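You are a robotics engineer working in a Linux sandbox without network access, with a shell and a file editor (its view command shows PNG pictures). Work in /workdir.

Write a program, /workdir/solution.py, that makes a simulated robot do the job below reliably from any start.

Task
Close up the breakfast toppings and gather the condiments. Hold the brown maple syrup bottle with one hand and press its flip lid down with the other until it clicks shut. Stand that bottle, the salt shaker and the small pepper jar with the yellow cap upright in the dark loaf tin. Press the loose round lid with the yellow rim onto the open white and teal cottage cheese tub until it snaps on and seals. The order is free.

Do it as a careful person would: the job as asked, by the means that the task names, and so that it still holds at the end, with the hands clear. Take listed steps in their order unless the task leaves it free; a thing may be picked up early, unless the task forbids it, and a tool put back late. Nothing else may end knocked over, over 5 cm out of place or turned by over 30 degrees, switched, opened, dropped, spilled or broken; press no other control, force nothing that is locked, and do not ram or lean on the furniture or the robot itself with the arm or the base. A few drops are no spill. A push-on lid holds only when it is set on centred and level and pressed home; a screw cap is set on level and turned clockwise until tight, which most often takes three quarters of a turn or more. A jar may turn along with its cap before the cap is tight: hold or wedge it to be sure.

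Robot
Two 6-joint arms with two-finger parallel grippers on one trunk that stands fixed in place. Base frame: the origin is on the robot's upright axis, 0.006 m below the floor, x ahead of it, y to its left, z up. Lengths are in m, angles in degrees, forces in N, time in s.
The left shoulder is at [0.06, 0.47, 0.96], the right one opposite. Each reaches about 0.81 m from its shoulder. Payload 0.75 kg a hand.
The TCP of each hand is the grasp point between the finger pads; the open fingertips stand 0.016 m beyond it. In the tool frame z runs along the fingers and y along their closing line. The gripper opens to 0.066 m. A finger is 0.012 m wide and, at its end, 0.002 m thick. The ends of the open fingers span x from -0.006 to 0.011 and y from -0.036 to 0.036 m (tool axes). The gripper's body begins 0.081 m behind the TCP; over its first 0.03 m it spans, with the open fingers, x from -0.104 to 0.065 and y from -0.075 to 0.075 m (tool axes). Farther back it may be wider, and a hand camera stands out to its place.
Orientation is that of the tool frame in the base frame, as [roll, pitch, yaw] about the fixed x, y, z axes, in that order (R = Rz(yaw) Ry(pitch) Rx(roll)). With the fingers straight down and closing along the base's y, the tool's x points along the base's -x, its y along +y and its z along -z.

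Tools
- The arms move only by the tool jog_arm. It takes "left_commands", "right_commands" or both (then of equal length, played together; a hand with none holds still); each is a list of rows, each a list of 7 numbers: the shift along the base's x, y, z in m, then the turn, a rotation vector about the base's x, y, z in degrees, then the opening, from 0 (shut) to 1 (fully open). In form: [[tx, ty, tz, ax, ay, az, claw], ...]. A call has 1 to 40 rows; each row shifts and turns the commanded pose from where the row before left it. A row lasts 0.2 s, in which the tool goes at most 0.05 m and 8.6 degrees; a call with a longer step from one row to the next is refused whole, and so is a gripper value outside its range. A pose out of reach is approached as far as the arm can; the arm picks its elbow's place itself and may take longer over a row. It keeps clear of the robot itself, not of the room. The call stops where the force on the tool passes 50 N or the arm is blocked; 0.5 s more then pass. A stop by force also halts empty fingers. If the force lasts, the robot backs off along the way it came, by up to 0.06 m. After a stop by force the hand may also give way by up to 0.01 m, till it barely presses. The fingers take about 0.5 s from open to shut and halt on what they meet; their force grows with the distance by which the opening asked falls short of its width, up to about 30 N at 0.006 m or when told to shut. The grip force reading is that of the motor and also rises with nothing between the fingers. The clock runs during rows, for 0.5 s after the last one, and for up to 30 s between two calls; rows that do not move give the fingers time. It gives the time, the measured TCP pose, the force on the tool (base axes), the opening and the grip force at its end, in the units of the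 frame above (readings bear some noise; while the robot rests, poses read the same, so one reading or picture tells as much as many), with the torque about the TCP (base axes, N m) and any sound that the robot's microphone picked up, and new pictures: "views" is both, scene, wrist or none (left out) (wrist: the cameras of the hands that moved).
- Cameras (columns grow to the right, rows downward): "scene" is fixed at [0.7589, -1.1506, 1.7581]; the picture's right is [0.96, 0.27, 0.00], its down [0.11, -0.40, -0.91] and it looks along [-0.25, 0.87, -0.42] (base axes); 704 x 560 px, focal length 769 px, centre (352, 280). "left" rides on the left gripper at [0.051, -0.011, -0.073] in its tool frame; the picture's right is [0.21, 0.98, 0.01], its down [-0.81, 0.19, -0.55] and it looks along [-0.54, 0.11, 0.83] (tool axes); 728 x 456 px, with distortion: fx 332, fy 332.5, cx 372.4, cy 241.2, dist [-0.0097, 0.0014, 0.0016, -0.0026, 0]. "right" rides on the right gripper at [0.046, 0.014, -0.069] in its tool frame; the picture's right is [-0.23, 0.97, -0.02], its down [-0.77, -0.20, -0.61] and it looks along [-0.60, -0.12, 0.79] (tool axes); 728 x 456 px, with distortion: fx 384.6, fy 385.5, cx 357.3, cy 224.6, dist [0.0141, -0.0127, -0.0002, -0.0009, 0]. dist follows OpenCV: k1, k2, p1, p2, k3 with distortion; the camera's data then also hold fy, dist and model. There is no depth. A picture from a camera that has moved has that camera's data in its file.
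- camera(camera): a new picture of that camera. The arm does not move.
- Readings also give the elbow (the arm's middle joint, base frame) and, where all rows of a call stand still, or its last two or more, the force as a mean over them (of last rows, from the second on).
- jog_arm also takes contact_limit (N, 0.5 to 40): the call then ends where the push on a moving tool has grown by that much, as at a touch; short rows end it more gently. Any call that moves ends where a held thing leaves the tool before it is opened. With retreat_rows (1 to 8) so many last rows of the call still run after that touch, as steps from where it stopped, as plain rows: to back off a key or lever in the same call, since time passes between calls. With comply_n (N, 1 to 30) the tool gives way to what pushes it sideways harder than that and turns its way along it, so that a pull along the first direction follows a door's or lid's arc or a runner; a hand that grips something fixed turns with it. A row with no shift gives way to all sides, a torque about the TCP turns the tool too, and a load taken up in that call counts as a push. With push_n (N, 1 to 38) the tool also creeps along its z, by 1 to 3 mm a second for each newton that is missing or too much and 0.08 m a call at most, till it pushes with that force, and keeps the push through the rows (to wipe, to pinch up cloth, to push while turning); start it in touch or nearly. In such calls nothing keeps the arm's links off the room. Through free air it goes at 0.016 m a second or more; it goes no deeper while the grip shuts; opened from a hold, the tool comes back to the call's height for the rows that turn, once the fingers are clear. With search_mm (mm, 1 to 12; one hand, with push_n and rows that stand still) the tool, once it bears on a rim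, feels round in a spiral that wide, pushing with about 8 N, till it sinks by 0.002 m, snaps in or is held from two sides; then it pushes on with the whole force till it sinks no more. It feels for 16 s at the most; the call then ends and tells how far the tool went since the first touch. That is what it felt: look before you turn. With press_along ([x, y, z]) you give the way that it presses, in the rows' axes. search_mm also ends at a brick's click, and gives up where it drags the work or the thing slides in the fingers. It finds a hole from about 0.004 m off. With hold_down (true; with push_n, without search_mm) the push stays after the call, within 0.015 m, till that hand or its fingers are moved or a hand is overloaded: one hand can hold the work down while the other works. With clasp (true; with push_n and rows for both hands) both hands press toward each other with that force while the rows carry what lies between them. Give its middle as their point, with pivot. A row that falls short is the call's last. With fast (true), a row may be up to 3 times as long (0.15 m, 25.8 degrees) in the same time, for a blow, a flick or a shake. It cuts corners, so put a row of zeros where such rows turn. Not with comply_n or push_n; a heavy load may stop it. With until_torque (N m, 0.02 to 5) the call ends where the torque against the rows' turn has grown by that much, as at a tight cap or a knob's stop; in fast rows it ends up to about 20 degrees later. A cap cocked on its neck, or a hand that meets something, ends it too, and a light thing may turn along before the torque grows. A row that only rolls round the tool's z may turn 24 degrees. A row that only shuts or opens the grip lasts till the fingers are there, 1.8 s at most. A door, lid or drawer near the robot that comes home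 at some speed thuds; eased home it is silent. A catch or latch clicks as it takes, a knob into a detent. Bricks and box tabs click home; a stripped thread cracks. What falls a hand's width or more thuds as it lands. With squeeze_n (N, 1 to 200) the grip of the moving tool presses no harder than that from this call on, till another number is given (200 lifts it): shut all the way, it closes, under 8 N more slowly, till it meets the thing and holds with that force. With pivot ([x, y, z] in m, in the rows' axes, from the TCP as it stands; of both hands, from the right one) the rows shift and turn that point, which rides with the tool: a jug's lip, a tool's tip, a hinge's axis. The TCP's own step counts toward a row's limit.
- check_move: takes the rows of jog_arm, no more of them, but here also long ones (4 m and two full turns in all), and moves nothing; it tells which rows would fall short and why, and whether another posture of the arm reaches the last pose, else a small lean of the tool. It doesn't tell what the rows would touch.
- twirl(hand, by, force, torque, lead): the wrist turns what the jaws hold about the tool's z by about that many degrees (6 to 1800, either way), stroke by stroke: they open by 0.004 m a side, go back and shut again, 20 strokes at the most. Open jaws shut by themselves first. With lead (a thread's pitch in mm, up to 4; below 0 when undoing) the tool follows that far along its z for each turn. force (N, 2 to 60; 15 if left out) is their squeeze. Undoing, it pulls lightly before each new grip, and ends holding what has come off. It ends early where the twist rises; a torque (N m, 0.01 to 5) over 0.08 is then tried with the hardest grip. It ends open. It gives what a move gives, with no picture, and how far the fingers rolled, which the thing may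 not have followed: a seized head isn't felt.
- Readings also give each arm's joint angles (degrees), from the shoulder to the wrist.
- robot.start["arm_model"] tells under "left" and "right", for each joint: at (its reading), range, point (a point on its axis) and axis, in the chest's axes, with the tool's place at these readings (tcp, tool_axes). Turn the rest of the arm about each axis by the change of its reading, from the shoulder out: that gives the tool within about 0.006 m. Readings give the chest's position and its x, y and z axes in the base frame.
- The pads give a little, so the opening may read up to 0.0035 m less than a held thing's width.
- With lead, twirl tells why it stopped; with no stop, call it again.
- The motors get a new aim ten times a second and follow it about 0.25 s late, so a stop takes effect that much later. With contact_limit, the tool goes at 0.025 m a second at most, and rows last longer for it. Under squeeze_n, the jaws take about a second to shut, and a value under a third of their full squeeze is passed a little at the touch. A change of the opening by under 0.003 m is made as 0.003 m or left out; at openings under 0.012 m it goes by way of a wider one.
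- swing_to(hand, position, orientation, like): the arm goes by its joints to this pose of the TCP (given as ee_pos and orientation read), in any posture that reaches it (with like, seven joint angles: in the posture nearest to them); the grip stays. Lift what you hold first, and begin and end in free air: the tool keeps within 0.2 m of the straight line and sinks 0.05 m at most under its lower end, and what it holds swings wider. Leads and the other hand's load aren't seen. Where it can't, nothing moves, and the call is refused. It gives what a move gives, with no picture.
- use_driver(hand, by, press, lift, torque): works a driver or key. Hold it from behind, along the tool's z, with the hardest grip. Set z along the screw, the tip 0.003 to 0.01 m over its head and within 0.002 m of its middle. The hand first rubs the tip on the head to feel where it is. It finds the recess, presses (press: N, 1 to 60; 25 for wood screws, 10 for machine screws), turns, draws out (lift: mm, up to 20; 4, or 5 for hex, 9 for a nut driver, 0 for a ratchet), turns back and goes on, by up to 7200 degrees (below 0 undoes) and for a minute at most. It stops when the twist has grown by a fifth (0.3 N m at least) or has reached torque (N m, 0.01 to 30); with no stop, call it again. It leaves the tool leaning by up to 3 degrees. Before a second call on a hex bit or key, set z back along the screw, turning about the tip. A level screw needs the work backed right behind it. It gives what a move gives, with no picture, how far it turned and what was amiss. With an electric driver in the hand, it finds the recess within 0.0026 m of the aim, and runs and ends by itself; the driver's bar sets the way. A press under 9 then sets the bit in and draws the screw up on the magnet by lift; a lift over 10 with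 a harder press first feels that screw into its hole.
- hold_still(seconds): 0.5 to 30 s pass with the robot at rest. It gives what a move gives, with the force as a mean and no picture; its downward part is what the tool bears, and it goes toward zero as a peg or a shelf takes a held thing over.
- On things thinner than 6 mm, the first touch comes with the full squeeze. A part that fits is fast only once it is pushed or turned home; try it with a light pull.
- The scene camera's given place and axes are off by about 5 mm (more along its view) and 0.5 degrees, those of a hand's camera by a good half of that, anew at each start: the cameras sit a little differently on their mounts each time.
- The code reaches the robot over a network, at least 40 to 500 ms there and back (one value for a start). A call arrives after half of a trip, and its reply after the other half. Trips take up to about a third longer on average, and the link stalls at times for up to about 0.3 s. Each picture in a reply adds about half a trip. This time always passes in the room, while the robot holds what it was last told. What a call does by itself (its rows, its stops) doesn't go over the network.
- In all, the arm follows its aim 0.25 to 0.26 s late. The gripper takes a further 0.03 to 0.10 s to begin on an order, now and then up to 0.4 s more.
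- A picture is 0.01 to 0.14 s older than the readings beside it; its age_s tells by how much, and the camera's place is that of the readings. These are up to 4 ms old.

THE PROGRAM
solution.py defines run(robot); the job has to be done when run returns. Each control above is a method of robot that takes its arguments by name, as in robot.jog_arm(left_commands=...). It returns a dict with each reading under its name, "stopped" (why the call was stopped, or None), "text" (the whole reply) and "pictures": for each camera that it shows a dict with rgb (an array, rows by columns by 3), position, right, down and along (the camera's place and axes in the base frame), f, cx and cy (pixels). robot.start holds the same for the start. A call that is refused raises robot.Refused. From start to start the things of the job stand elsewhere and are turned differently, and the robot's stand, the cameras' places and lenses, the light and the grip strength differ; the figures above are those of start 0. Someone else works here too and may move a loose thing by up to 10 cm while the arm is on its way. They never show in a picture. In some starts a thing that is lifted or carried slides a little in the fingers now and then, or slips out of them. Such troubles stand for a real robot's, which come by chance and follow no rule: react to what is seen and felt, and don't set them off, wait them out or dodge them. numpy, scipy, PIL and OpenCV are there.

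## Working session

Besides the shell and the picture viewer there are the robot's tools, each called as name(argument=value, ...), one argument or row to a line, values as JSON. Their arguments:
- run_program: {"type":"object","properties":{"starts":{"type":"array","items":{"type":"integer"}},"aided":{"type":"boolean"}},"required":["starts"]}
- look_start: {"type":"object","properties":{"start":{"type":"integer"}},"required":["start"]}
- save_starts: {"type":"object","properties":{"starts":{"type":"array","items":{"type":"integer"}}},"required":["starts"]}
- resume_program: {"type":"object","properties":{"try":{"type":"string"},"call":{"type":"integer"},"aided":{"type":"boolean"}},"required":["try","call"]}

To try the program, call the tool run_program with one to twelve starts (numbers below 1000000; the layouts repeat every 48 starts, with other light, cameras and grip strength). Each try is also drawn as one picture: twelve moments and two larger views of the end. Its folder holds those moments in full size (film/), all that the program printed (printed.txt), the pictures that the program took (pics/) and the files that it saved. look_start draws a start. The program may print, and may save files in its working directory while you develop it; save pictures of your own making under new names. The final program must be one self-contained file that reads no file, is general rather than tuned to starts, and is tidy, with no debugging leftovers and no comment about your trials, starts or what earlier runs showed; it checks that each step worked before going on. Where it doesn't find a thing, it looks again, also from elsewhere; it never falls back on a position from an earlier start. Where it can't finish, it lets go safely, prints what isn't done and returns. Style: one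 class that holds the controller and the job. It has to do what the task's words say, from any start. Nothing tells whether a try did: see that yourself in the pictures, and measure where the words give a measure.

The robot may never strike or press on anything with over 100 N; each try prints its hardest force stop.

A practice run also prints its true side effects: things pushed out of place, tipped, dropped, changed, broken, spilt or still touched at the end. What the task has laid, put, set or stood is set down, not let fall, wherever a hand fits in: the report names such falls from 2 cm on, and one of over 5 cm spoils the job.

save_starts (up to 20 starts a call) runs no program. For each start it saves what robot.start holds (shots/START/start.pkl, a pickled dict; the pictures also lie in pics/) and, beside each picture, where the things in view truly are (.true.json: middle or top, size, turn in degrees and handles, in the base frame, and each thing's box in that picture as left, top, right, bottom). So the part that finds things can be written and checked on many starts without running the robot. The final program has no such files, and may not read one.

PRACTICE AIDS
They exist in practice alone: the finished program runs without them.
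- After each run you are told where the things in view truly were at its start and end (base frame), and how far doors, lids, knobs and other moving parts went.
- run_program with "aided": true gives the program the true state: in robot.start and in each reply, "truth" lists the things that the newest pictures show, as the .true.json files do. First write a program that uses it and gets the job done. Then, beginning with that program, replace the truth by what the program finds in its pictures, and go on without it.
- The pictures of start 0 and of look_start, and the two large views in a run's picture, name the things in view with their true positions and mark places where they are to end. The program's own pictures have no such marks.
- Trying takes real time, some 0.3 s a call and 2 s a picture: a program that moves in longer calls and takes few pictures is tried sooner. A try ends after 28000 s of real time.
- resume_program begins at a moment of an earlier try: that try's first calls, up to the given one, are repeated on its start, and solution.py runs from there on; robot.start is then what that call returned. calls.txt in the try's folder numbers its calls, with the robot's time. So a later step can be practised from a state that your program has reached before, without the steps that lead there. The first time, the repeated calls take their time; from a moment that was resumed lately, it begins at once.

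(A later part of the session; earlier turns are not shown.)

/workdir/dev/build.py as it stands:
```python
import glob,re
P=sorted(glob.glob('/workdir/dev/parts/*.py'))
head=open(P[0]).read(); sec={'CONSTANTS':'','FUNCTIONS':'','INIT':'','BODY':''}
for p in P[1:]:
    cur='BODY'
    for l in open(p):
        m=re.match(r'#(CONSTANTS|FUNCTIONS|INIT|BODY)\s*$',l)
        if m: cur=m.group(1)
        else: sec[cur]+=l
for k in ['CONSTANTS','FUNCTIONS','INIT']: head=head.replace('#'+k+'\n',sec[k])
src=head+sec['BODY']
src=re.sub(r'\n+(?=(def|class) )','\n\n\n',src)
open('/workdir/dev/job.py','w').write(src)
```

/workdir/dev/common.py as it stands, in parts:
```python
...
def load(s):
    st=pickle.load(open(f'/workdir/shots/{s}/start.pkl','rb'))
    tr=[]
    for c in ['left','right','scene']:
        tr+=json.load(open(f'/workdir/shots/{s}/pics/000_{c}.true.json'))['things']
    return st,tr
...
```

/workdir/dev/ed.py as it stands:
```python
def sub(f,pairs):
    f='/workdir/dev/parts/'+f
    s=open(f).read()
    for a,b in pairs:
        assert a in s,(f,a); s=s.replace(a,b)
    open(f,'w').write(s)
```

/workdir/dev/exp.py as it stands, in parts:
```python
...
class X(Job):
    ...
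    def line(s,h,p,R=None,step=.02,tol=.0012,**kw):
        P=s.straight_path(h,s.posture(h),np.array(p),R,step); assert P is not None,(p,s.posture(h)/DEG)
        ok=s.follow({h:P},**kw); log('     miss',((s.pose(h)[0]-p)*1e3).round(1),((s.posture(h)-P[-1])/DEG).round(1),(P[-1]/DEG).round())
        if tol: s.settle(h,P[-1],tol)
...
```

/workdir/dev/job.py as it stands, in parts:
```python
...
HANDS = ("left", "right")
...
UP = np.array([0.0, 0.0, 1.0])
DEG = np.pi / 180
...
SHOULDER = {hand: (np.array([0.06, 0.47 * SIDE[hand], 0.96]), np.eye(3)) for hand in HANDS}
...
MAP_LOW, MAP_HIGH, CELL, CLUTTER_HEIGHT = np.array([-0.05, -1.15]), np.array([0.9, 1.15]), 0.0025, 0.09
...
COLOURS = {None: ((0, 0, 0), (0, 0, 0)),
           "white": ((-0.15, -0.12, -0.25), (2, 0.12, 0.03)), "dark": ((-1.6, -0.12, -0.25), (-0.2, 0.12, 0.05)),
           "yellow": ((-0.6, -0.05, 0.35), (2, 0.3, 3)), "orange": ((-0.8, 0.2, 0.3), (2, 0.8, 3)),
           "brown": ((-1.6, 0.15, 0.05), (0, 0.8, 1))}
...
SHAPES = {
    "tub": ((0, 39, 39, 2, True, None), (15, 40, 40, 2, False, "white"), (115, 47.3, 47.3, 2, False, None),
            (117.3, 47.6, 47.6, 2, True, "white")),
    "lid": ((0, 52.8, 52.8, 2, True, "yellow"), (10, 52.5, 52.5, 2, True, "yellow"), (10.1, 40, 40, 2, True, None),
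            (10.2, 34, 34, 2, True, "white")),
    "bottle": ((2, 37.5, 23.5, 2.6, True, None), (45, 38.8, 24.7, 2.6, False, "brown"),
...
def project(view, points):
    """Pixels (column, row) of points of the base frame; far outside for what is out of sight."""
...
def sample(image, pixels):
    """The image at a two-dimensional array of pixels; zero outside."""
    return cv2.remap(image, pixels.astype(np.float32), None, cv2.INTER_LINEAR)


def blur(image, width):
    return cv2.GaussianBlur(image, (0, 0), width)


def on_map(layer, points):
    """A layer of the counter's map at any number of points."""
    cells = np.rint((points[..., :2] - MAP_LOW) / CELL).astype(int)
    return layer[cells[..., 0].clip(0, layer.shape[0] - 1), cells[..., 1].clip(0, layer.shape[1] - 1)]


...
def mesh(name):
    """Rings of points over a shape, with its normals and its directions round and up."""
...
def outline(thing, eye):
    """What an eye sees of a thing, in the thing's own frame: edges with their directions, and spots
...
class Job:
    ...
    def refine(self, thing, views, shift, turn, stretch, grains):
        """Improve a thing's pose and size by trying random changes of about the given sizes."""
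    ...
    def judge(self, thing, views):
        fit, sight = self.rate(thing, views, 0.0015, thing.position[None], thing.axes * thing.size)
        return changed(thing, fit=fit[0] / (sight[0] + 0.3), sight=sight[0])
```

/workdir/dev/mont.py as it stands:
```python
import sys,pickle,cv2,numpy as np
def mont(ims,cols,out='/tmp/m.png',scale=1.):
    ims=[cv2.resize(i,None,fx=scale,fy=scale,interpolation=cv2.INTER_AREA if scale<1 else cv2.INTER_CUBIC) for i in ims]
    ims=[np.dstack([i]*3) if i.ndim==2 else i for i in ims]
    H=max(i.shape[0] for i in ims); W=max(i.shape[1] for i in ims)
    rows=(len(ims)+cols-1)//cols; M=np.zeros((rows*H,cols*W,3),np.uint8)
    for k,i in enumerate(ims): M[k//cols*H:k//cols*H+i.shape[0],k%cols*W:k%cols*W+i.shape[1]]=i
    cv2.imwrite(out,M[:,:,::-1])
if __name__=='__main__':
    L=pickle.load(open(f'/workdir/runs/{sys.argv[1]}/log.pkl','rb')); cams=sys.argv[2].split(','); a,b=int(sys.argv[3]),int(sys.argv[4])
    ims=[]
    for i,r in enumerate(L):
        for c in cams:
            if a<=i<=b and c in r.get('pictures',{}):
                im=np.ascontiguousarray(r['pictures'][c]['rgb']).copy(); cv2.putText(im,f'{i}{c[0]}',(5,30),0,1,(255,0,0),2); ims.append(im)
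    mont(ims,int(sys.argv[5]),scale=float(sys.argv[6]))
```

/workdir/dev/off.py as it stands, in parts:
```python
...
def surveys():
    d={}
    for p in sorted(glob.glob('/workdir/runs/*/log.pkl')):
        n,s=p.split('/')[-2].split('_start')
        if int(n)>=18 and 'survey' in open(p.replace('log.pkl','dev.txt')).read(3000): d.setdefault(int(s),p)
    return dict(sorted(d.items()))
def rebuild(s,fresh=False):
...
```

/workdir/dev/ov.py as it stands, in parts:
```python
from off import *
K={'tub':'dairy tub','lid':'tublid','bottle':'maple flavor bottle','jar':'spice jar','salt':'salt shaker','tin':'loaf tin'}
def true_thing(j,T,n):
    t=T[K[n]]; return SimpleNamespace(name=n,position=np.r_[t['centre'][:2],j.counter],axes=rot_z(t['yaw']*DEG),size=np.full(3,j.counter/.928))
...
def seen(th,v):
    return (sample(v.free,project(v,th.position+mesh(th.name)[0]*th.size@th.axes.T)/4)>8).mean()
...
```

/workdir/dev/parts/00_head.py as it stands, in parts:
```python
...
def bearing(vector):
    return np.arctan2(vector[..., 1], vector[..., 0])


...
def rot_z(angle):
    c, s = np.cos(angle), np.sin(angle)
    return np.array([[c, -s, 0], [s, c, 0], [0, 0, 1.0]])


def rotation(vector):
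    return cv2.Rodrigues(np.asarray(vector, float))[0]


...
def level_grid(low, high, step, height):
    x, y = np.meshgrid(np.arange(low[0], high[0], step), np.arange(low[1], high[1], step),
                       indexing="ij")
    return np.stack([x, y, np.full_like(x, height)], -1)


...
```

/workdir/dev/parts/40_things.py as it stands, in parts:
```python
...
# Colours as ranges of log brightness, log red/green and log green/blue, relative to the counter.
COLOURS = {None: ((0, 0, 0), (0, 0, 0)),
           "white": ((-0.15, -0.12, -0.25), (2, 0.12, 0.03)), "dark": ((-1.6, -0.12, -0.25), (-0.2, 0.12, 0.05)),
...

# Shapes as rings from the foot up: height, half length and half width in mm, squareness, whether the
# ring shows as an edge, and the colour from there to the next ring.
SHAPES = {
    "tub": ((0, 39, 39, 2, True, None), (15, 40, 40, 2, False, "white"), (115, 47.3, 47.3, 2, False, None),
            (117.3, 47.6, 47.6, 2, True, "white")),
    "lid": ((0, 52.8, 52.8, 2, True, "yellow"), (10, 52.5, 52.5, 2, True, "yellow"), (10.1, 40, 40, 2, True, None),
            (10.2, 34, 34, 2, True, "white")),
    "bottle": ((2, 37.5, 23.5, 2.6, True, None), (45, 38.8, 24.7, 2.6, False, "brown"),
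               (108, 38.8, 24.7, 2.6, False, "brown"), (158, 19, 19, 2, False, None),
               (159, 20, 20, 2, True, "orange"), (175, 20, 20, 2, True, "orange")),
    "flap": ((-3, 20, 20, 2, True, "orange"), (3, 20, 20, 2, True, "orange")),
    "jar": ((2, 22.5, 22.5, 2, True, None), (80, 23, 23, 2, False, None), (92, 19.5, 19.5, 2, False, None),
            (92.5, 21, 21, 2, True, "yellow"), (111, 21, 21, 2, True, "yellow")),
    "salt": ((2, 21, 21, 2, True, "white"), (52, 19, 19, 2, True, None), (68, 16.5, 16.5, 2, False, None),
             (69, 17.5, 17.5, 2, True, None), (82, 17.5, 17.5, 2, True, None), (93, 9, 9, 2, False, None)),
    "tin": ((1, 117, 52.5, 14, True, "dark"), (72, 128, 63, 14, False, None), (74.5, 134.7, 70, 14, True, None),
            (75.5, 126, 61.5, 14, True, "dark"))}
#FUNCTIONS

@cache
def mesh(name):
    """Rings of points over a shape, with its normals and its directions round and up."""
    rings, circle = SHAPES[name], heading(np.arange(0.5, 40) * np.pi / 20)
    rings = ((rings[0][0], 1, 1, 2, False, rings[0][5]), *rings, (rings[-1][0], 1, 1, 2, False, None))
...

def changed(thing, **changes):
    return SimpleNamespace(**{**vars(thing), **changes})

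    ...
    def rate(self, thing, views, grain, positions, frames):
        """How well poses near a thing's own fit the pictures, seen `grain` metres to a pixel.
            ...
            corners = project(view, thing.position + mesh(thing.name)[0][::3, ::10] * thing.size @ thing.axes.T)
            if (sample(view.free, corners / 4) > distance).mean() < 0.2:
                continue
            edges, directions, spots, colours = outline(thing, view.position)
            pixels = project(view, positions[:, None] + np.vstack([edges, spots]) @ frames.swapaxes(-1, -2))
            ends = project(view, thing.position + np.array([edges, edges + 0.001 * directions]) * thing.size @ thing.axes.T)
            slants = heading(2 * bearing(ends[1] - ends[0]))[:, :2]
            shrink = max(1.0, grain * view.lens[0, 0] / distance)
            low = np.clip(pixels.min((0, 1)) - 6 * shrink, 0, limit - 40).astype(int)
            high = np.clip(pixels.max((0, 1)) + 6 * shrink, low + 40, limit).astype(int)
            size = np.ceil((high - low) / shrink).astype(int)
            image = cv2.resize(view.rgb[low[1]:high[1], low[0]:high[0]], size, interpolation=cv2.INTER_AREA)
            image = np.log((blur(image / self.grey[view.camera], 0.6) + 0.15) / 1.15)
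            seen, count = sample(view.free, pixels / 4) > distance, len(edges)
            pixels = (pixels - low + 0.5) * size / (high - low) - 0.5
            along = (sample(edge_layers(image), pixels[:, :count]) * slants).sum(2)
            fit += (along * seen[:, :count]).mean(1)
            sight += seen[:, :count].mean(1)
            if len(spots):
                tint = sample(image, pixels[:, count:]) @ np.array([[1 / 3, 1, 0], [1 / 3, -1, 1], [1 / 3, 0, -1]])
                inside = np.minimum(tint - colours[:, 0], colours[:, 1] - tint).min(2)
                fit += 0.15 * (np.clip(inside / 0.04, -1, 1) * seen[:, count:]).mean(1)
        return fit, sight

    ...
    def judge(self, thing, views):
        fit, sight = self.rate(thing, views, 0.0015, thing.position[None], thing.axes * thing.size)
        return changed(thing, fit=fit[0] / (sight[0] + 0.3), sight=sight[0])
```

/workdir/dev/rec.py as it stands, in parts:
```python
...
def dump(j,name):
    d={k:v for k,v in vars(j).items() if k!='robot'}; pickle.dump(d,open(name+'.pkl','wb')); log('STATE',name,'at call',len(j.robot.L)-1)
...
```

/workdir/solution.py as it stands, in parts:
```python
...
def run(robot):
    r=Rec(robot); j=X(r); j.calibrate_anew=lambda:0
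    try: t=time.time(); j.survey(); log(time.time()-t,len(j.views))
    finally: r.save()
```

View /tmp/m.png

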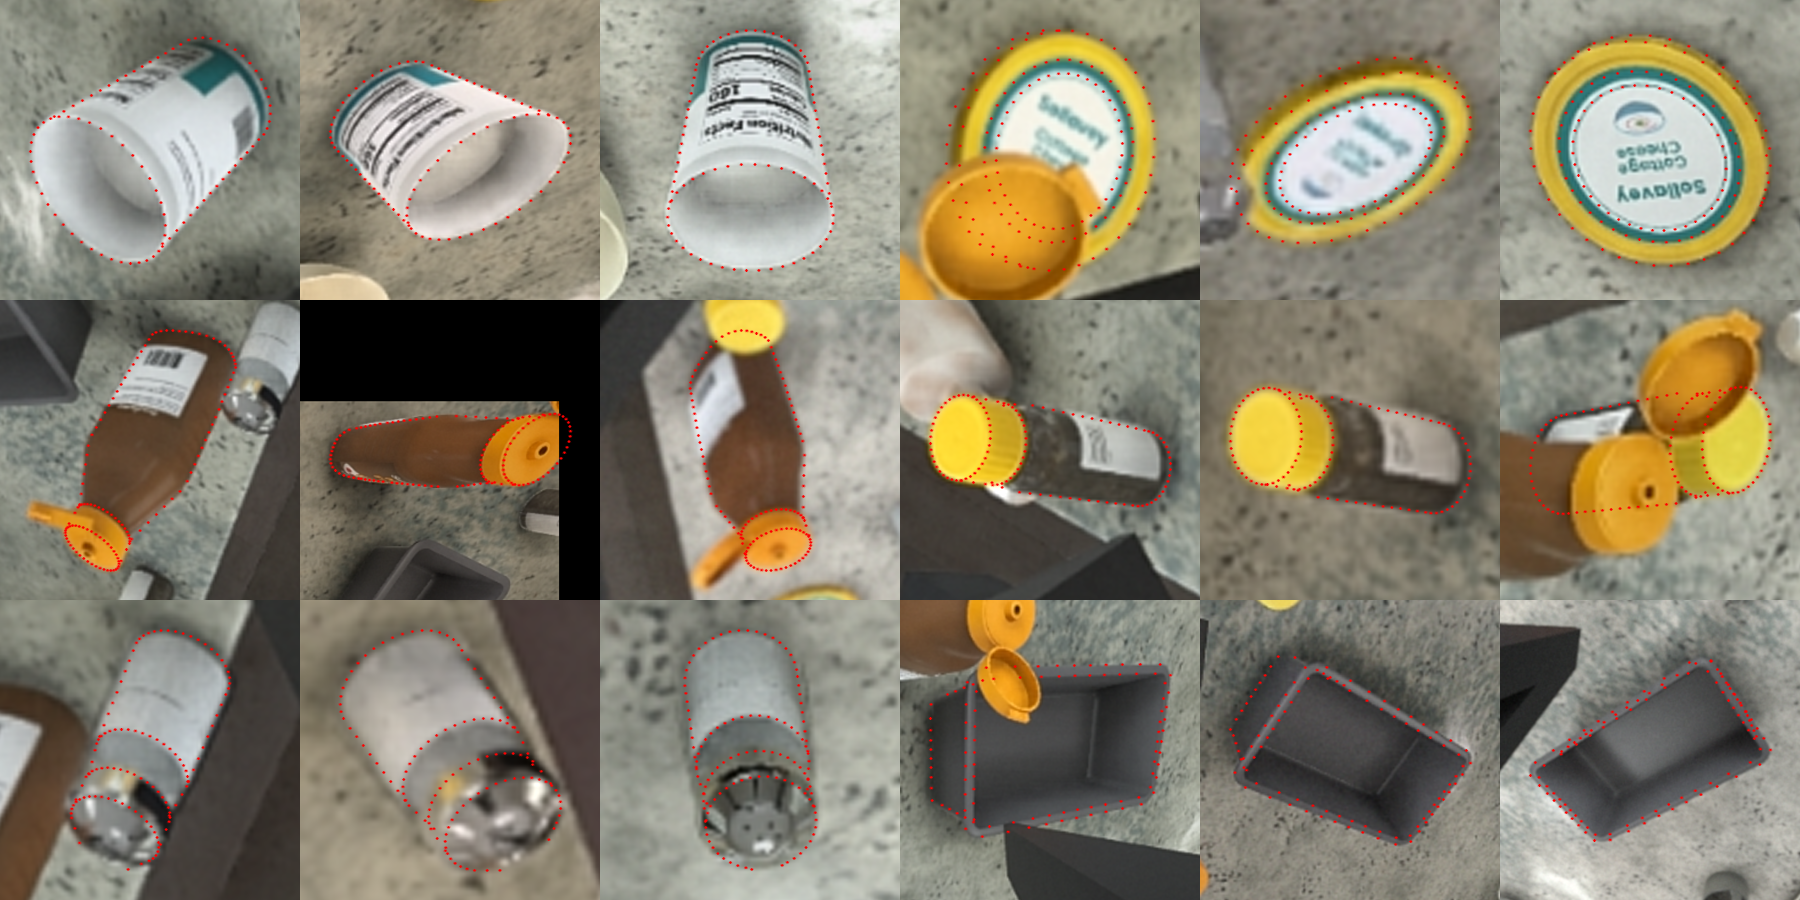

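```bash
cd /workdir/dev; cat > tune.py <<'E'
from ov import *
import job
cv2.setNumThreads(1)
NOM={'tub':(96.7,117.8),'lid':(105.6,None),'bottle':(77.6,179.3),'jar':(None,107.8),'salt':(45.3,94.8),'tin':(269.4,None)}
J=[rebuild(s) for s in (0,3,12,13,22,37,46)]
for n in sys.argv[1:]:
    TH=[]
    for j,T in J:
        t=true_thing(j,T,n); s=T['loaf tin']['size'][0]/.2694
        t.size=np.full(3,s)
        if n=='salt': t.size=np.array(T[K[n]]['size'])/[.0453,.0453,.0948]
        V=[v for v in j.views if seen(t,v)>.5 and v.camera!='scene']; TH.append([j,t,V])
    R=[list(r) for r in SHAPES[n]]
    def total():
        SHAPES[n]=R; mesh.cache_clear(); return np.mean([j.judge(t,V).fit for j,t,V in TH])
    for it,d in enumerate((2,1,1,.5)):
        for e in TH: e[1]=e[0].refine(e[1],e[2],np.array((.004,.004,0))/(1+3*it),(0,0,.03*(n in('tin','bottle'))/(1+it)),(0,0),[.003]*3*(it==0)+[.0015]*3+[.001]*2)
        best=total()
        for i in range(len(R)):
            for ks in ([0],[1],[2],[3]) if R[i][1]!=R[i][2] else ([0],[1,2]):
                for sg in (1,-1):
                    for rep in range(2):
                        old=list(R[i])
                        for k in ks: R[i][k]=round(R[i][k]+sg*d*(R[i][3]*.12 if k==3 else .5 if n=='lid' else 1),2)
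                        s=total()
                        if s>best+2e-4 and R[i][0]>=0: best=s
                        else: R[i]=old; break
        total()
    print(n,round(best,3),R,flush=True)
    C={}
    for j,t,V in TH:
        for v in j.views:
            if seen(t,v)<.8: continue
            _,_,sp,col=outline(t,v.position); px=project(v,t.position+sp*t.size@t.axes.T)[None]
            im=np.log((blur(v.rgb/j.grey[v.camera],.6)+.15)/1.15); f=sample(im,px)[0]@np.array([[1/3,1,0],[1/3,-1,1],[1/3,0,-1]])
            for a,c in zip(f,col): C.setdefault([k for k in COLOURS if np.allclose(COLOURS[k],c)][0],[]).append(a)
    for k,a in C.items(): print('  ',k,np.percentile(a,[10,25,50,75,90],axis=0).T.round(2).tolist())
E
export OMP_NUM_THREADS=1 OPENBLAS_NUM_THREADS=1; (python tune.py tub lid bottle > /tmp/a.txt 2>&1 & python tune.py jar salt tin > /tmp/b.txt 2>&1; wait); cat /tmp/a.txt /tmp/b.txt
```

```text
tub 0.798 [[8, 31, 31, 2, True, None], [11.5, 39.5, 39.5, 2, False, 'white'], [116.0, 49.3, 49.3, 2, False, None], [119.3, 48.1, 48.1, 2, True, 'white']]
   white [[-0.05, 0.08, 0.2, 0.33, 0.43], [-0.05, -0.02, -0.01, -0.0, 0.01], [-0.09, -0.07, -0.05, -0.03, -0.01]]
lid 0.76 [[2.0, 51.8, 51.8, 2, True, 'yellow'], [8.5, 52.0, 52.0, 2, True, 'yellow'], [8.1, 41.5, 41.5, 2, True, None], [8.2, 36.5, 36.5, 2, True, 'white']]
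   yellow [[-0.37, -0.13, 0.0, 0.12, 0.19], [0.02, 0.08, 0.11, 0.16, 0.21], [0.26, 0.5, 0.71, 0.9, 1.04]]
   white [[0.14, 0.27, 0.38, 0.46, 0.53], [-0.16, -0.11, -0.06, -0.03, 0.0], [-0.11, -0.09, -0.06, -0.04, -0.01]]
bottle 0.635 [[2, 37.0, 23.5, 2.6, True, None], [48, 36.8, 22.7, 2.91, False, 'brown'], [108, 38.8, 23.7, 2.6, False, 'brown'], [156, 19, 19, 2, False, None], [164.5, 20, 20, 2, True, 'orange'], [178, 20, 20, 2, True, 'orange']]
   brown [[-0.71, -0.62, -0.49, -0.31, -0.11], [0.1, 0.18, 0.25, 0.3, 0.33], [0.07, 0.13, 0.22, 0.3, 0.6]]
   orange [[-0.42, -0.29, -0.17, -0.06, 0.04], [0.27, 0.31, 0.34, 0.38, 0.42], [0.56, 0.73, 0.89, 1.08, 1.28]]
/workdir/dev/job.py:92: RuntimeWarning: invalid value encountered in divide
  return vector / np.linalg.norm(vector, axis=-1, keepdims=True)
jar 0.717 [[10, 23.5, 23.5, 2, True, None], [77.5, 22.5, 22.5, 2, False, None], [92, 21.0, 21.0, 2, False, None], [92.0, 21, 21, 2, True, 'yellow'], [110.5, 20, 20, 2, True, 'yellow']]
   yellow [[-0.17, -0.05, 0.05, 0.17, 0.25], [0.04, 0.08, 0.1, 0.15, 0.17], [0.46, 0.61, 0.75, 0.91, 1.11]]
salt 0.447 [[3, 18, 18, 2, True, 'white'], [57, 17.5, 17.5, 2, True, None], [70, 17.5, 17.5, 2, False, None], [74, 17.5, 17.5, 2, True, None], [85, 18.0, 18.0, 2, True, None], [89, 9, 9, 2, False, None]]
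Traceback (most recent call last):
  File "/workdir/dev/tune.py", line 35, in <module>
    im=np.log((blur(v.rgb/j.grey[v.camera],.6)+.15)/1.15); f=sample(im,px)[0]@np.array([[1/3,1,0],[1/3,-1,1],[1/3,0,-1]])
                                                             ~~~~~~^^^^^^^
  File "/workdir/dev/job.py", line 192, in sample
    return cv2.remap(image, pixels.astype(np.float32), None, cv2.INTER_LINEAR)
           ~~~~~~~~~^^^^^^^^^^^^^^^^^^^^^^^^^^^^^^^^^^^^^^^^^^^^^^^^^^^^^^^^^^
cv2.error: OpenCV(4.12.0) /io/opencv/modules/imgproc/src/imgwarp.cpp:1703: error: (-215:Assertion failed) !_map1.empty() in function 'remap'
```

```bash
cd /workdir/dev; sed -i 's/^            im=np.log/            if not len(sp): continue\n            im=np.log/' tune.py
export OMP_NUM_THREADS=1 OPENBLAS_NUM_THREADS=1; (python tune.py salt > /tmp/a.txt 2>&1 & python tune.py tin > /tmp/b.txt 2>&1; wait); cat /tmp/a.txt /tmp/b.txt; python -c "
from off import *
for s in surveys():
    j,T=rebuild(s); print(s,round((j.counter-T['dairy tub']['foot_top_z'][0])*1e3,1),end='; ')
"
```

```text
salt 0.447 [[3, 18, 18, 2, True, 'white'], [57, 17.5, 17.5, 2, True, None], [70, 17.5, 17.5, 2, False, None], [74, 17.5, 17.5, 2, True, None], [85, 18.0, 18.0, 2, True, None], [90, 9, 9, 2, False, None]]
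   white [[-0.17, -0.07, 0.04, 0.15, 0.24], [-0.03, -0.02, -0.01, -0.0, 0.01], [-0.08, -0.06, -0.04, -0.01, 0.01]]
tin 0.717 [[4.5, 117, 52.0, 21.53, True, 'dark'], [70, 132, 68, 13.16, False, None], [73.5, 134.7, 70, 14, True, None], [75.5, 126, 61.5, 24.11, True, 'dark']]
   dark [[-0.83, -0.73, -0.6, -0.48, -0.38], [-0.02, -0.01, -0.0, 0.01, 0.02], [-0.08, -0.07, -0.05, -0.03, -0.02]]
0 -1.1; 3 -0.7; 6 -0.9; 9 -1.7; 12 -2.1; 13 -0.3; 22 0.3; 30 -1.2; 33 -0.4; 36 0.3; 37 -1.6; 46 -0.4; 
```

```bash
cd /workdir/dev; python - <<'E'
import re
f='parts/40_things.py'; s=open(f).read()
a=s.index('COLOURS = {'); b=s.index('# Shapes as rings')
s=s[:a]+'''COLOURS = {None: ((0, 0, 0), (0, 0, 0)), "white": ((0.0, -0.18, -0.16), (2, 0.06, 0.02)),
           "pale": ((-0.2, -0.08, -0.16), (2, 0.06, 0.0)), "dark": ((-1.1, -0.08, -0.16), (-0.27, 0.08, 0.03)),
           "yellow": ((-0.5, -0.02, 0.25), (2, 0.25, 3)), "orange": ((-0.6, 0.2, 0.35), (2, 0.6, 3)),
           "brown": ((-1.0, 0.08, 0.03), (0, 0.5, 1))}

'''+s[b:]
a=s.index('SHAPES = {'); b=s.index('#FUNCTIONS')
s=s[:a]+'''SHAPES = {
    "tin": ((2, 117, 52, 20, True, "dark"), (70, 130, 66, 20, False, None), (74, 134.7, 70, 16, True, None),
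            (75.5, 126, 61.5, 24, True, "dark")),
    "bottle": ((2, 37, 23.5, 2.6, True, None), (45, 37.5, 23.5, 2.6, False, "brown"),
               (108, 38.8, 24.2, 2.6, False, "brown"), (157, 18.5, 18.5, 2, False, None),
               (164, 20, 20, 2, True, "orange"), (178, 20, 20, 2, True, "orange")),
    "tub": ((1, 38.5, 38.5, 2, True, None), (15, 40, 40, 2, False, "white"), (118, 48.3, 48.3, 2, True, "white")),
    "lid": ((1, 52.2, 52.2, 2, True, "yellow"), (9, 52, 52, 2, True, "yellow"), (8.2, 41.5, 41.5, 2, True, None),
            (8.2, 36.5, 36.5, 2, True, "white")),
    "jar": ((4, 22, 22, 2, True, None), (78, 22.8, 22.8, 2, False, None), (92, 21, 21, 2, True, "yellow"),
            (110.5, 20.3, 20.3, 2, True, "yellow")),
    "salt": ((3, 18, 18, 2, True, "pale"), (57, 17.5, 17.5, 2, True, None), (74, 17.5, 17.5, 2, True, None),
             (85, 17.8, 17.8, 2, True, None), (92, 9, 9, 2, False, None)),
    "flap": ((-3, 20, 20, 2, True, "orange"), (3, 20, 20, 2, True, "orange"))}

# Half length, half width and height of the things, which grow with the workplace: these are their
# sizes on a counter of the height FULL_SCALE.
SIZES = {"tin": (0.1347, 0.07, 0.0755), "bottle": (0.0388, 0.0248, 0.1793), "tub": (0.0483, 0.0483, 0.1178),
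         "lid": (0.0528, 0.0528, 0.0103), "jar": (0.0232, 0.0232, 0.1115), "salt": (0.0227, 0.0227, 0.0948)}
FULL_SCALE = 0.928
'''+s[b:]
s=s.replace('''def changed(thing''','''def flap_pose(bottle, angle):
    """The middle and the axes of the bottle's flip lid when it stands open by an angle."""
    axes = bottle.axes @ rotation([-angle, 0, 0])
    return bottle.position + bottle.size[2] * (bottle.axes @ HINGE + axes @ [0, -0.0207, 0.0025]), axes


def changed(thing''').replace("FULL_SCALE = 0.928\n","FULL_SCALE = 0.928\nHINGE = np.array([0, 0.0199, 0.1803])\n")
s+='''
    def unhidden(self, views, thing):
        """The views with those parts struck out in which other things stand before a thing."""
        result = []
        for view in views:
            free = view.free.copy()
            for other in self.things.values():
                nearer = (np.linalg.norm((other.position - view.position)[:2])
                          < np.linalg.norm((thing.position - view.position)[:2]))
                if nearer and other.name not in (thing.name, "tin", "lid") and (other.name, thing.name) != ("tub", "lid"):
                    pixels = project(view, other.position + mesh(other.name)[0] * other.size @ other.axes.T)
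                    cv2.fillConvexPoly(free, cv2.convexHull(np.int32(pixels.reshape(-1, 2) / 4)), 0)
            result.append(changed(view, free=free))
        return result

    def search(self, thing, views, allowed, stretch=0.0):
        """The place among the allowed cells of the map where a standing thing fits the pictures best."""
        length, width, _ = SIZES[thing.name]
        grain = 0.002 + 0.045 * length
        spots = level_grid(MAP_LOW, MAP_HIGH, 1.7 * grain, thing.position[2])
        spots = spots[on_map(allowed, spots)]
        tiles = spots[:, :2] // (0.04 + 14 * grain)
        yaws = np.linspace(0, np.pi, 1 if length == width else round(length / grain), endpoint=False)
        found = [self.judge(thing, views)]
        for tile in np.unique(tiles, axis=0):
            own, guesses = spots[(tiles == tile).all(1)], []
            for yaw in yaws:
                guess = changed(thing, position=own.mean(0), axes=rot_z(yaw) @ thing.axes)
                fit, sight = self.rate(guess, views, grain, own, guess.axes * thing.size)
                fit /= sight + 1
                guesses.append(changed(guess, position=own[fit.argmax()], fit=fit.max()))
            found.append(max(guesses, key=lambda guess: guess.fit))
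        found.sort(key=lambda guess: -guess.fit)
        found = [self.fit_standing(guess, views, stretch) for guess in found[:5] if guess.fit >= 0.6 * found[0].fit - 0.1]
        return max(found, key=lambda guess: guess.fit)

    def fit_standing(self, thing, views, stretch=0.0):
        length, width, _ = SIZES[thing.name]
        return self.refine(thing, self.unhidden(views, thing), (0.004, 0.004, 0), (0, 0, 0.007 / length * (length != width)),
                           (stretch, stretch), np.geomspace(0.002 + 0.03 * length, 0.001, 9))

    def find_flap(self, bottle, views):
        """The bottle turned so that its hinge is where the open flip lid shows, with the lid's angle."""
        views = self.unhidden(views, bottle)
        for turns, angles in ((np.r_[-18:19:6, 162:199:6], np.r_[30:156:6]), (np.r_[-4:5], np.r_[-5:6])):
            angles = angles * DEG + (bottle.flap if len(angles) < 12 else 0)
            guesses = [changed(bottle, axes=rot_z(turn * DEG) @ bottle.axes, flap=angle)
                       for turn, angle in product(turns, angles)]
            positions, axes = map(np.array, zip(*(flap_pose(guess, guess.flap) for guess in guesses)))
'''
s=s[:s.index('    def find_flap')]+'''    def find_flap(self, bottle, views):
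        """The bottle turned so that its hinge is where the open flip lid shows, with that lid's angle."""
        def flap(turn, angle, grain):
            guess = changed(bottle, axes=rot_z(turn * DEG) @ bottle.axes, flap=angle * DEG)
            position, axes = flap_pose(guess, guess.flap)
            lid = changed(bottle, name="flap", position=position, axes=axes)
            fit, sight = self.rate(lid, views, grain, position[None], axes * lid.size)
            return fit[0] / (sight[0] + 0.3), turn, angle, guess

        fit, turn, angle, _ = max(flap(turn, angle, 0.004) for turn in (0, 180) for angle in range(30, 151, 12))
        for step in (6, 3, 1.5):
            fit, turn, angle, best = max(flap(turn + a * step, angle + b * step, 0.0005 * step)
                                         for a, b in product((-1, 0, 1), repeat=2))
        return changed(best, flap_fit=fit)

    def find_things(self):
        """Search the map's taken cells within the arms' reach for all things of the job."""
        grid = level_grid(MAP_LOW, MAP_HIGH, CELL, self.counter)
        reach = np.min([np.linalg.norm((grid - SHOULDER[hand][0])[..., :2], axis=2) for hand in HANDS], 0)
        depth = CELL * ndimage.distance_transform_edt(ndimage.maximum_filter(self.clutter, 9))
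        allowed = (reach < 0.8) & (grid @ self.inward > self.edge)
        self.things = {}
        for name, (_, width, _) in SIZES.items():
            guess = SimpleNamespace(name=name, position=self.counter * UP, axes=np.eye(3),
                                    size=np.full(3, self.counter / FULL_SCALE))
            thing = self.search(guess, self.views, allowed & (depth > 0.8 * width - 0.02),
                                0.04 if name == "salt" else 0.01)
            self.things[name] = thing
            allowed &= np.linalg.norm(grid - thing.position, axis=2) > width + 0.01
        self.things["bottle"] = self.find_flap(self.things["bottle"], self.views)
'''
open(f,'w').write(s)
E
python build.py
cat > ft.py <<'E'
from ov import *
cv2.setNumThreads(1)
for s in map(int,sys.argv[1:]):
    j,T=rebuild(s); t0=time.time()
    F={}; f0=j.fit_standing
    def fs(*a):
        r=f0(*a); F.setdefault(r.name,[]).append(r); return r
    j.fit_standing=fs
    j.find_things(); o=f'{s} {time.time()-t0:.0f}s'
    for n,th in j.things.items():
        t=true_thing(j,T,n); sec=max([r.fit for r in F[n] if np.linalg.norm(r.position-th.position)>.02]+[0])
        o+=f' |{n} {((th.position-t.position)[:2]*1e3).round().astype(int)} {th.fit:.2f}/{sec:.2f} s{th.sight:.0f}'+(f' y{bearing(th.axes[:,0]@t.axes)/DEG:.0f}' if n in('tin','bottle') else '')
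    b=j.things['bottle']; print(o,'flap',round(b.flap/DEG-T['maple flavor bottle flip lid']['now']),round(b.flap_fit,2),flush=True)
E
export OMP_NUM_THREADS=1 OPENBLAS_NUM_THREADS=1; (python ft.py 0 3 6 9 12 13 > /tmp/a.txt 2>&1 & python ft.py 22 30 33 36 37 46 > /tmp/b.txt 2>&1; wait); cat /tmp/a.txt /tmp/b.txt
```

```text
Still running in the background as job /tmp/bash_jobs.1000/028f21957404 (pid 3601).
```

```bash
cat /tmp/a.txt /tmp/b.txt; top -bn1 | head -12; kill -- -$(cat /tmp/bash_jobs.1000/028f21957404/pid)
```

```text
0 132s |tin [4 2] 0.67/0.38 s10 y-180 |bottle [4 2] 0.70/0.00 s9 y-1 |tub [4 2] 0.74/0.00 s10 |lid [4 1] 0.84/0.24 s10 |jar [3 2] 0.67/0.00 s6 |salt [3 2] 0.52/0.29 s9 flap 2 0.7
3 131s |tin [2 2] 0.77/0.47 s10 y-179 |bottle [2 0] 0.65/0.00 s9 y2 |tub [4 1] 0.60/0.26 s9 |lid [3 0] 0.61/0.28 s8 |jar [0 1] 0.66/0.00 s10 |salt [ 2 -1] 0.50/0.30 s10 flap 2 0.56
6 105s |tin [ 2 -2] 0.70/0.00 s9 y-180 |bottle [ 1 -2] 0.73/0.00 s8 y1 |tub [ 3 -4] 0.65/0.00 s10 |lid [ 1 -3] 0.84/0.26 s9 |jar [ 2 -3] 0.70/0.00 s10 |salt [ 1 -2] 0.51/0.33 s9 flap 3 0.56
9 62s |tin [6 4] 0.68/0.00 s10 y-0 |bottle [5 4] 0.60/0.00 s11 y2 |tub [7 4] 0.50/0.19 s8 |lid [6 3] 0.60/0.30 s8 |jar [6 3] 0.65/0.00 s9 |salt [5 4] 0.46/0.17 s11 flap 4 0.48
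12 152s |tin [-1 -1] 0.71/0.00 s11 y1 |bottle [-4  0] 0.67/0.00 s8 y0 |tub [-1 -1] 0.69/0.27 s9 |lid [-2 -2] 0.83/0.32 s9 |jar [-3 -1] 0.73/0.00 s10 |salt [-2 -2] 0.34/0.25 s7 flap 2 0.64
22 150s |tin [ 3 -1] 0.71/0.00 s11 y0 |bottle [ 3 -1] 0.65/0.00 s9 y0 |tub [ 3 -2] 0.70/0.00 s10 |lid [ 3 -2] 0.82/0.30 s10 |jar [ 3 -2] 0.69/0.00 s9 |salt [2 0] 0.42/0.23 s8 flap 5 0.55
30 90s |tin [6 0] 0.56/0.00 s11 y-0 |bottle [ 6 -1] 0.48/0.00 s11 y1 |tub [7 0] 0.46/0.00 s11 |lid [ 7 -1] 0.34/0.07 s9 |jar [5 0] 0.53/0.00 s11 |salt [6 0] 0.36/0.08 s12 flap 4 0.41
33 139s |tin [-1 -1] 0.68/0.00 s9 y-0 |bottle [-1  0] 0.59/0.00 s8 y1 |tub [-1  0] 0.54/0.24 s11 |lid [-1 -1] 0.84/0.24 s11 |jar [-1  0] 0.65/0.00 s11 |salt [-2  0] 0.37/0.20 s9 flap 1 0.5
36 59s |tin [ 4 -2] 0.61/0.19 s10 y0 |bottle [ 3 -1] 0.52/0.00 s9 y-0 |tub [ 4 -3] 0.53/0.00 s8 |lid [-207 -354] 0.47/0.46 s2 |jar [ 3 -2] 0.56/0.00 s10 |salt [ 3 -1] 0.38/0.36 s9 flap 4 0.51
37 138s |tin [3 3] 0.73/0.00 s13 y-180 |bottle [3 1] 0.67/0.00 s12 y-0 |tub [6 2] 0.60/0.36 s13 |lid [5 0] 0.84/0.25 s10 |jar [3 2] 0.70/0.00 s10 |salt [5 1] 0.44/0.23 s12 flap 3 0.49
top - 23:04:33 up  1:34,  0 users,  load average: 2.26, 1.95, 1.27
Tasks: 91 total, 3 running, 88 sleep, 0 d-sleep, 0 stopped, 0 zombie
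%Cpu(s): 97.6 us,  2.4 sy,  0.0 ni,  0.0 id,  0.0 wa,  0.0 hi,  0.0 si,  0.0 st 
MiB Mem :   3983.7 total,   2895.8 free,    621.8 used,    692.2 buff/cache     
MiB Swap:      0.0 total,      0.0 free,      0.0 used.   3361.9 avail Mem 

  PID USER      PR  NI    VIRT    RES    SHR S  %CPU  %MEM     TIME+ COMMAND
 3607 agent     20   0  488376 176364  56072 R  99.2   4.3   9:53.78 python3.13
 3608 agent     20   0  474740 162708  55972 R  94.2   4.0   9:52.16 python3.13
    1 root      10 -10   65536  13356  10100 S   0.0   0.3   0:17.16 process_a+
    2 root      20   0       0      0      0 S   0.0   0.0   0:00.00 kthreadd
    3 root      20   0       0      0      0 S   0.0   0.0   0:00.00 pool_work+
```

```bash
cd /workdir/dev; cat > prof.py <<'E'
from ov import *
import cProfile,pstats
cv2.setNumThreads(1)
j,T=rebuild(int(sys.argv[1])); s0=j.search; ims=[]
def s(th,v,al,*a):
    t=time.time(); r=s0(th,v,al,*a); print(th.name,al.sum()*CELL**2,time.time()-t); ims.append(al.astype(np.uint8)*255); return r
j.search=s
cProfile.run('j.find_things()','/tmp/p'); pstats.Stats('/tmp/p').sort_stats('tottime').print_stats(12)
mont(ims[::2],1,scale=.7)
E
export OMP_NUM_THREADS=1 OPENBLAS_NUM_THREADS=1; python prof.py 0 | cut -c1-150
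```

```text
tin 0.42711875000000005 15.59681224822998
bottle 1.1812 83.51655983924866
tub 0.48904375 2.9820146560668945
lid 0.4683625 3.319082021713257
jar 1.154325 11.86534833908081
salt 1.1508625000000001 13.784136533737183
Mon Jan  4 23:06:52 2027    /tmp/p

         14096234 function calls (14095878 primitive calls) in 131.479 seconds

   Ordered by: internal time
   List reduced from 212 to 12 due to restriction <12>

   ncalls  tottime  percall  cumtime  percall filename:lineno(function)
   389448   51.284    0.000   51.284    0.000 {method 'reduce' of 'numpy.ufunc' objects}
     3363   26.812    0.008  130.516    0.039 /workdir/dev/job.py:647(rate)
   143753   19.507    0.000   22.367    0.000 /workdir/dev/job.py:165(project)
   173292    7.262    0.000    7.262    0.000 {remap}
    29739    4.098    0.000    4.098    0.000 {resize}
    29739    3.106    0.000   10.761    0.000 /workdir/dev/job.py:231(outline)
    89217    2.058    0.000    2.058    0.000 {GaussianBlur}
    59478    0.832    0.000    0.832    0.000 {Scharr}
    29883    0.822    0.000    0.822    0.000 {method 'argsort' of 'numpy.ndarray' objects}
```

View /tmp/m.png

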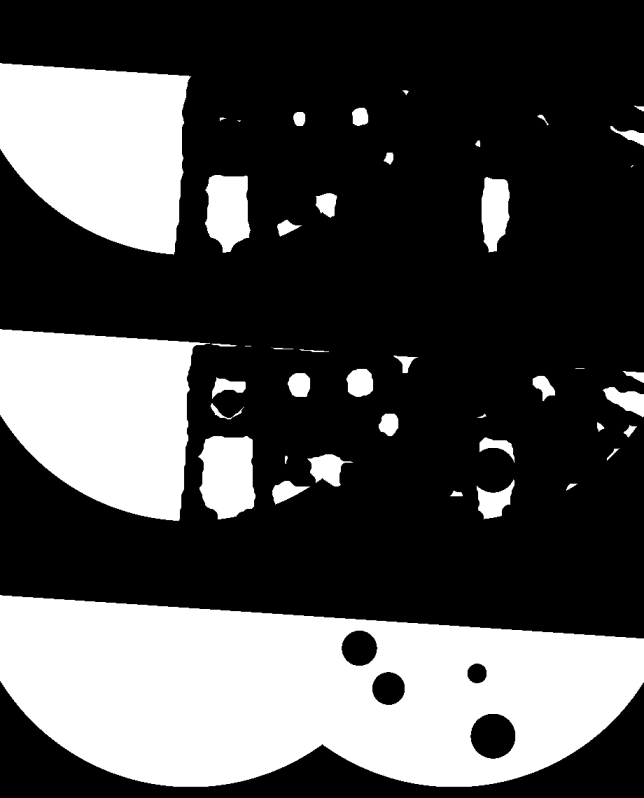

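```bash
cd /workdir/dev; python - <<'E'
from ed import sub
sub('40_things.py',[("""            low = np.clip(pixels.min((0, 1)) - 6 * shrink, 0, limit - 40).astype(int)
            high = np.clip(pixels.max((0, 1)) + 6 * shrink, low + 40, limit).astype(int)
""","""            low = np.clip(pixels.min(0).min(0) - 6 * shrink, 0, limit - 40).astype(int)
            high = np.clip(pixels.max(0).max(0) + 6 * shrink, low + 40, limit).astype(int)
"""),("""                tint = sample(image, pixels[:, count:]) @ np.array([[1 / 3, 1, 0], [1 / 3, -1, 1], [1 / 3, 0, -1]])
                inside = np.minimum(tint - colours[:, 0], colours[:, 1] - tint).min(2)
""","""                red, green, blue = cv2.split(sample(image, pixels[:, count:]))
                tint = np.array([(red + green + blue) / 3, red - green, green - blue])
                inside = np.minimum(tint - colours.T[:, :1], colours.T[:, 1:] - tint).min(0)
"""),("1 if length == width else round(length / grain)","max(1, round(2 * (length - width) / grain - 2))"),
("allowed & (depth > 0.8 * width - 0.02)","allowed & (depth > max(0.8 * width - 0.02, 0))"),
("(reach < 0.8) & (grid @ self.inward > self.edge)","(reach < 0.78) & (grid @ self.inward > self.edge + 0.015) & (depth < 0.15)"),
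("fit=fit[0] / (sight[0] + 0.3), sight","fit=fit[0] / (sight[0] + 0.2 * len(views)**0.5), sight"),
])
E
python build.py
export OMP_NUM_THREADS=1 OPENBLAS_NUM_THREADS=1; (python ft.py 0 3 9 12 13 > /tmp/a.txt 2>&1 & python ft.py 30 33 36 46 > /tmp/b.txt 2>&1; wait); cat /tmp/a.txt /tmp/b.txt
```

```text
0 26s |tin [4 2] 0.62/0.36 s10 y0 |bottle [4 2] 0.65/0.00 s9 y-1 |tub [4 2] 0.69/0.00 s10 |lid [4 1] 0.78/0.23 s10 |jar [3 2] 0.61/0.00 s6 |salt [3 2] 0.48/0.27 s9 flap 2 0.7
3 34s |tin [2 2] 0.72/0.46 s10 y-179 |bottle [2 0] 0.60/0.00 s9 y2 |tub [4 1] 0.55/0.23 s9 |lid [3 0] 0.57/0.26 s8 |jar [0 1] 0.62/0.00 s10 |salt [ 2 -1] 0.47/0.27 s10 flap 2 0.57
9 19s |tin [5 4] 0.63/0.00 s10 y-0 |bottle [5 4] 0.57/0.00 s11 y2 |tub [7 4] 0.46/0.18 s8 |lid [6 3] 0.55/0.26 s8 |jar [6 4] 0.60/0.00 s9 |salt [5 4] 0.44/0.15 s11 flap 4 0.48
12 39s |tin [-1 -1] 0.67/0.00 s11 y1 |bottle [-4  0] 0.62/0.00 s8 y0 |tub [-1 -1] 0.64/0.25 s9 |lid [-2 -2] 0.77/0.30 s9 |jar [-3 -1] 0.68/0.00 s10 |salt [-2 -2] 0.31/0.23 s7 flap 2 0.64
13 41s |tin [1 1] 0.70/0.00 s12 y-180 |bottle [0 2] 0.63/0.00 s10 y0 |tub [-1  0] 0.74/0.00 s13 |lid [-1  0] 0.65/0.32 s11 |jar [1 1] 0.64/0.00 s12 |salt [-1  1] 0.46/0.26 s11 flap 0 0.65
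30 21s |tin [6 0] 0.53/0.00 s11 y-0 |bottle [ 6 -1] 0.45/0.00 s11 y1 |tub [7 0] 0.43/0.00 s11 |lid [ 7 -1] 0.32/0.06 s9 |jar [5 0] 0.49/0.00 s11 |salt [6 0] 0.34/0.00 s12 flap 4 0.41
33 32s |tin [-1 -1] 0.63/0.00 s9 y-0 |bottle [-1  0] 0.54/0.00 s8 y1 |tub [-1  0] 0.51/0.23 s11 |lid [-1 -1] 0.79/0.22 s11 |jar [-1  0] 0.61/0.00 s11 |salt [-2  0] 0.35/0.19 s9 flap 1 0.5
36 17s |tin [ 4 -2] 0.57/0.00 s10 y0 |bottle [ 3 -1] 0.48/0.00 s9 y-0 |tub [ 4 -3] 0.49/0.00 s8 |lid [ 4 -2] 0.41/0.15 s5 |jar [ 3 -2] 0.53/0.00 s10 |salt [ 3 -1] 0.35/0.04 s9 flap 4 0.52
46 35s |tin [-2 -5] 0.68/0.00 s11 y-1 |bottle [ 1 -2] 0.55/0.00 s9 y1 |tub [-7 -7] 0.65/0.26 s9 |lid [-6 -4] 0.73/0.21 s12 |jar [-4 -4] 0.66/0.00 s9 |salt [-4 -3] 0.36/0.27 s10 flap 4 0.46
```

```bash
cd /workdir/dev; cat >> off.py <<'E'
def found(s,fresh=False):
    j,T=rebuild(s); c=surveys()[s].replace('log.pkl','things.pkl')
    if fresh or not os.path.exists(c): j.find_things(); pickle.dump(j.things,open(c,'wb'))
    j.things=pickle.load(open(c,'rb')); return j,T
E
cat > maps.py <<'E'
from off import *
cv2.setNumThreads(1)
ims=[]
for s in [int(a) for a in sys.argv[1:]] or surveys():
    j,T=found(s); im=np.dstack([255-j.clutter/.09*160]*3).astype(np.uint8)
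    px=lambda p:np.rint((np.asarray(p)[...,:2]-MAP_LOW)/CELL).astype(np.int32)[...,::-1]
    for n,t in T.items():
        if 'size' in t and 'centre' in t:
            c=np.array(t['centre'])+np.array([[1,1,0],[1,-1,0],[-1,-1,0],[-1,1,0]])*t['size']/2@rot_z(t['yaw']*DEG).T
            mine=n in('dairy tub','tublid','maple flavor bottle','spice jar','jarlid','salt shaker','loaf tin')
            cv2.polylines(im,[px(c).copy()],True,(0,160,0) if mine else (255,0,0),1)
    e=j.edge*j.inward; t=np.cross(UP,j.inward); cv2.line(im,px(e-2*t).tolist(),px(e+2*t).tolist(),(0,0,255),1)
    for h in HANDS: cv2.circle(im,px(SHOULDER[h][0]).tolist(),int(.6/CELL),(255,160,0),1)
    cv2.rectangle(im,px([-.1,-.6]).tolist(),px([.18,.6]).tolist(),(0,0,0),1); cv2.putText(im,str(s),(5,30),0,1,(255,0,0),2); ims.append(im)
    print(s,round(j.counter,3),round(bearing(j.inward)/DEG),[round(j.edge-SHOULDER[h][0]@j.inward,2) for h in HANDS],{n:round(t.position@j.inward-j.edge,2) for n,t in j.things.items()})
mont(ims,3,scale=.7)
E
export OMP_NUM_THREADS=1 OPENBLAS_NUM_THREADS=1; (python maps.py 0 3 6 9 12 13 > /tmp/a.txt 2>&1 & python maps.py 22 30 33 36 37 46 > /tmp/b.txt 2>&1; wait); python maps.py | sed 's/np.float64//g'
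```

```text
0 0.927 -4 [(0.22), (0.16)] {'tin': (0.38), 'bottle': (0.16), 'tub': (0.24), 'lid': (0.1), 'jar': (0.05), 'salt': (0.04)}
3 0.898 -4 [(0.22), (0.16)] {'tin': (0.27), 'bottle': (0.07), 'tub': (0.29), 'lid': (0.07), 'jar': (0.05), 'salt': (0.02)}
6 0.909 -2 [(0.28), (0.24)] {'tin': (0.28), 'bottle': (0.05), 'tub': (0.27), 'lid': (0.13), 'jar': (0.14), 'salt': (0.12)}
9 0.9 -38 [(0.8), (0.22)] {'tin': (0.31), 'bottle': (0.07), 'tub': (0.28), 'lid': (0.11), 'jar': (0.12), 'salt': (0.11)}
12 0.803 0 [(0.17), (0.18)] {'tin': (0.27), 'bottle': (0.04), 'tub': (0.22), 'lid': (0.12), 'jar': (0.13), 'salt': (0.04)}
13 0.792 1 [(0.15), (0.16)] {'tin': (0.28), 'bottle': (0.08), 'tub': (0.2), 'lid': (0.09), 'jar': (0.19), 'salt': (0.03)}
22 0.803 0 [(0.15), (0.14)] {'tin': (0.34), 'bottle': (0.03), 'tub': (0.22), 'lid': (0.11), 'jar': (0.08), 'salt': (0.09)}
30 0.897 -38 [(0.75), (0.17)] {'tin': (0.39), 'bottle': (0.15), 'tub': (0.36), 'lid': (0.11), 'jar': (0.22), 'salt': (0.19)}
33 0.908 2 [(0.18), (0.21)] {'tin': (0.29), 'bottle': (0.09), 'tub': (0.4), 'lid': (0.09), 'jar': (0.22), 'salt': (0.15)}
36 0.931 -44 [(0.87), (0.22)] {'tin': (0.27), 'bottle': (0.08), 'tub': (0.24), 'lid': (0.1), 'jar': (0.04), 'salt': (0.1)}
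37 0.799 3 [(0.15), (0.19)] {'tin': (0.26), 'bottle': (0.05), 'tub': (0.32), 'lid': (0.08), 'jar': (0.05), 'salt': (0.17)}
46 0.819 -1 [(0.2), (0.18)] {'tin': (0.25), 'bottle': (0.07), 'tub': (0.14), 'lid': (0.04), 'jar': (0.07), 'salt': (0.06)}
```

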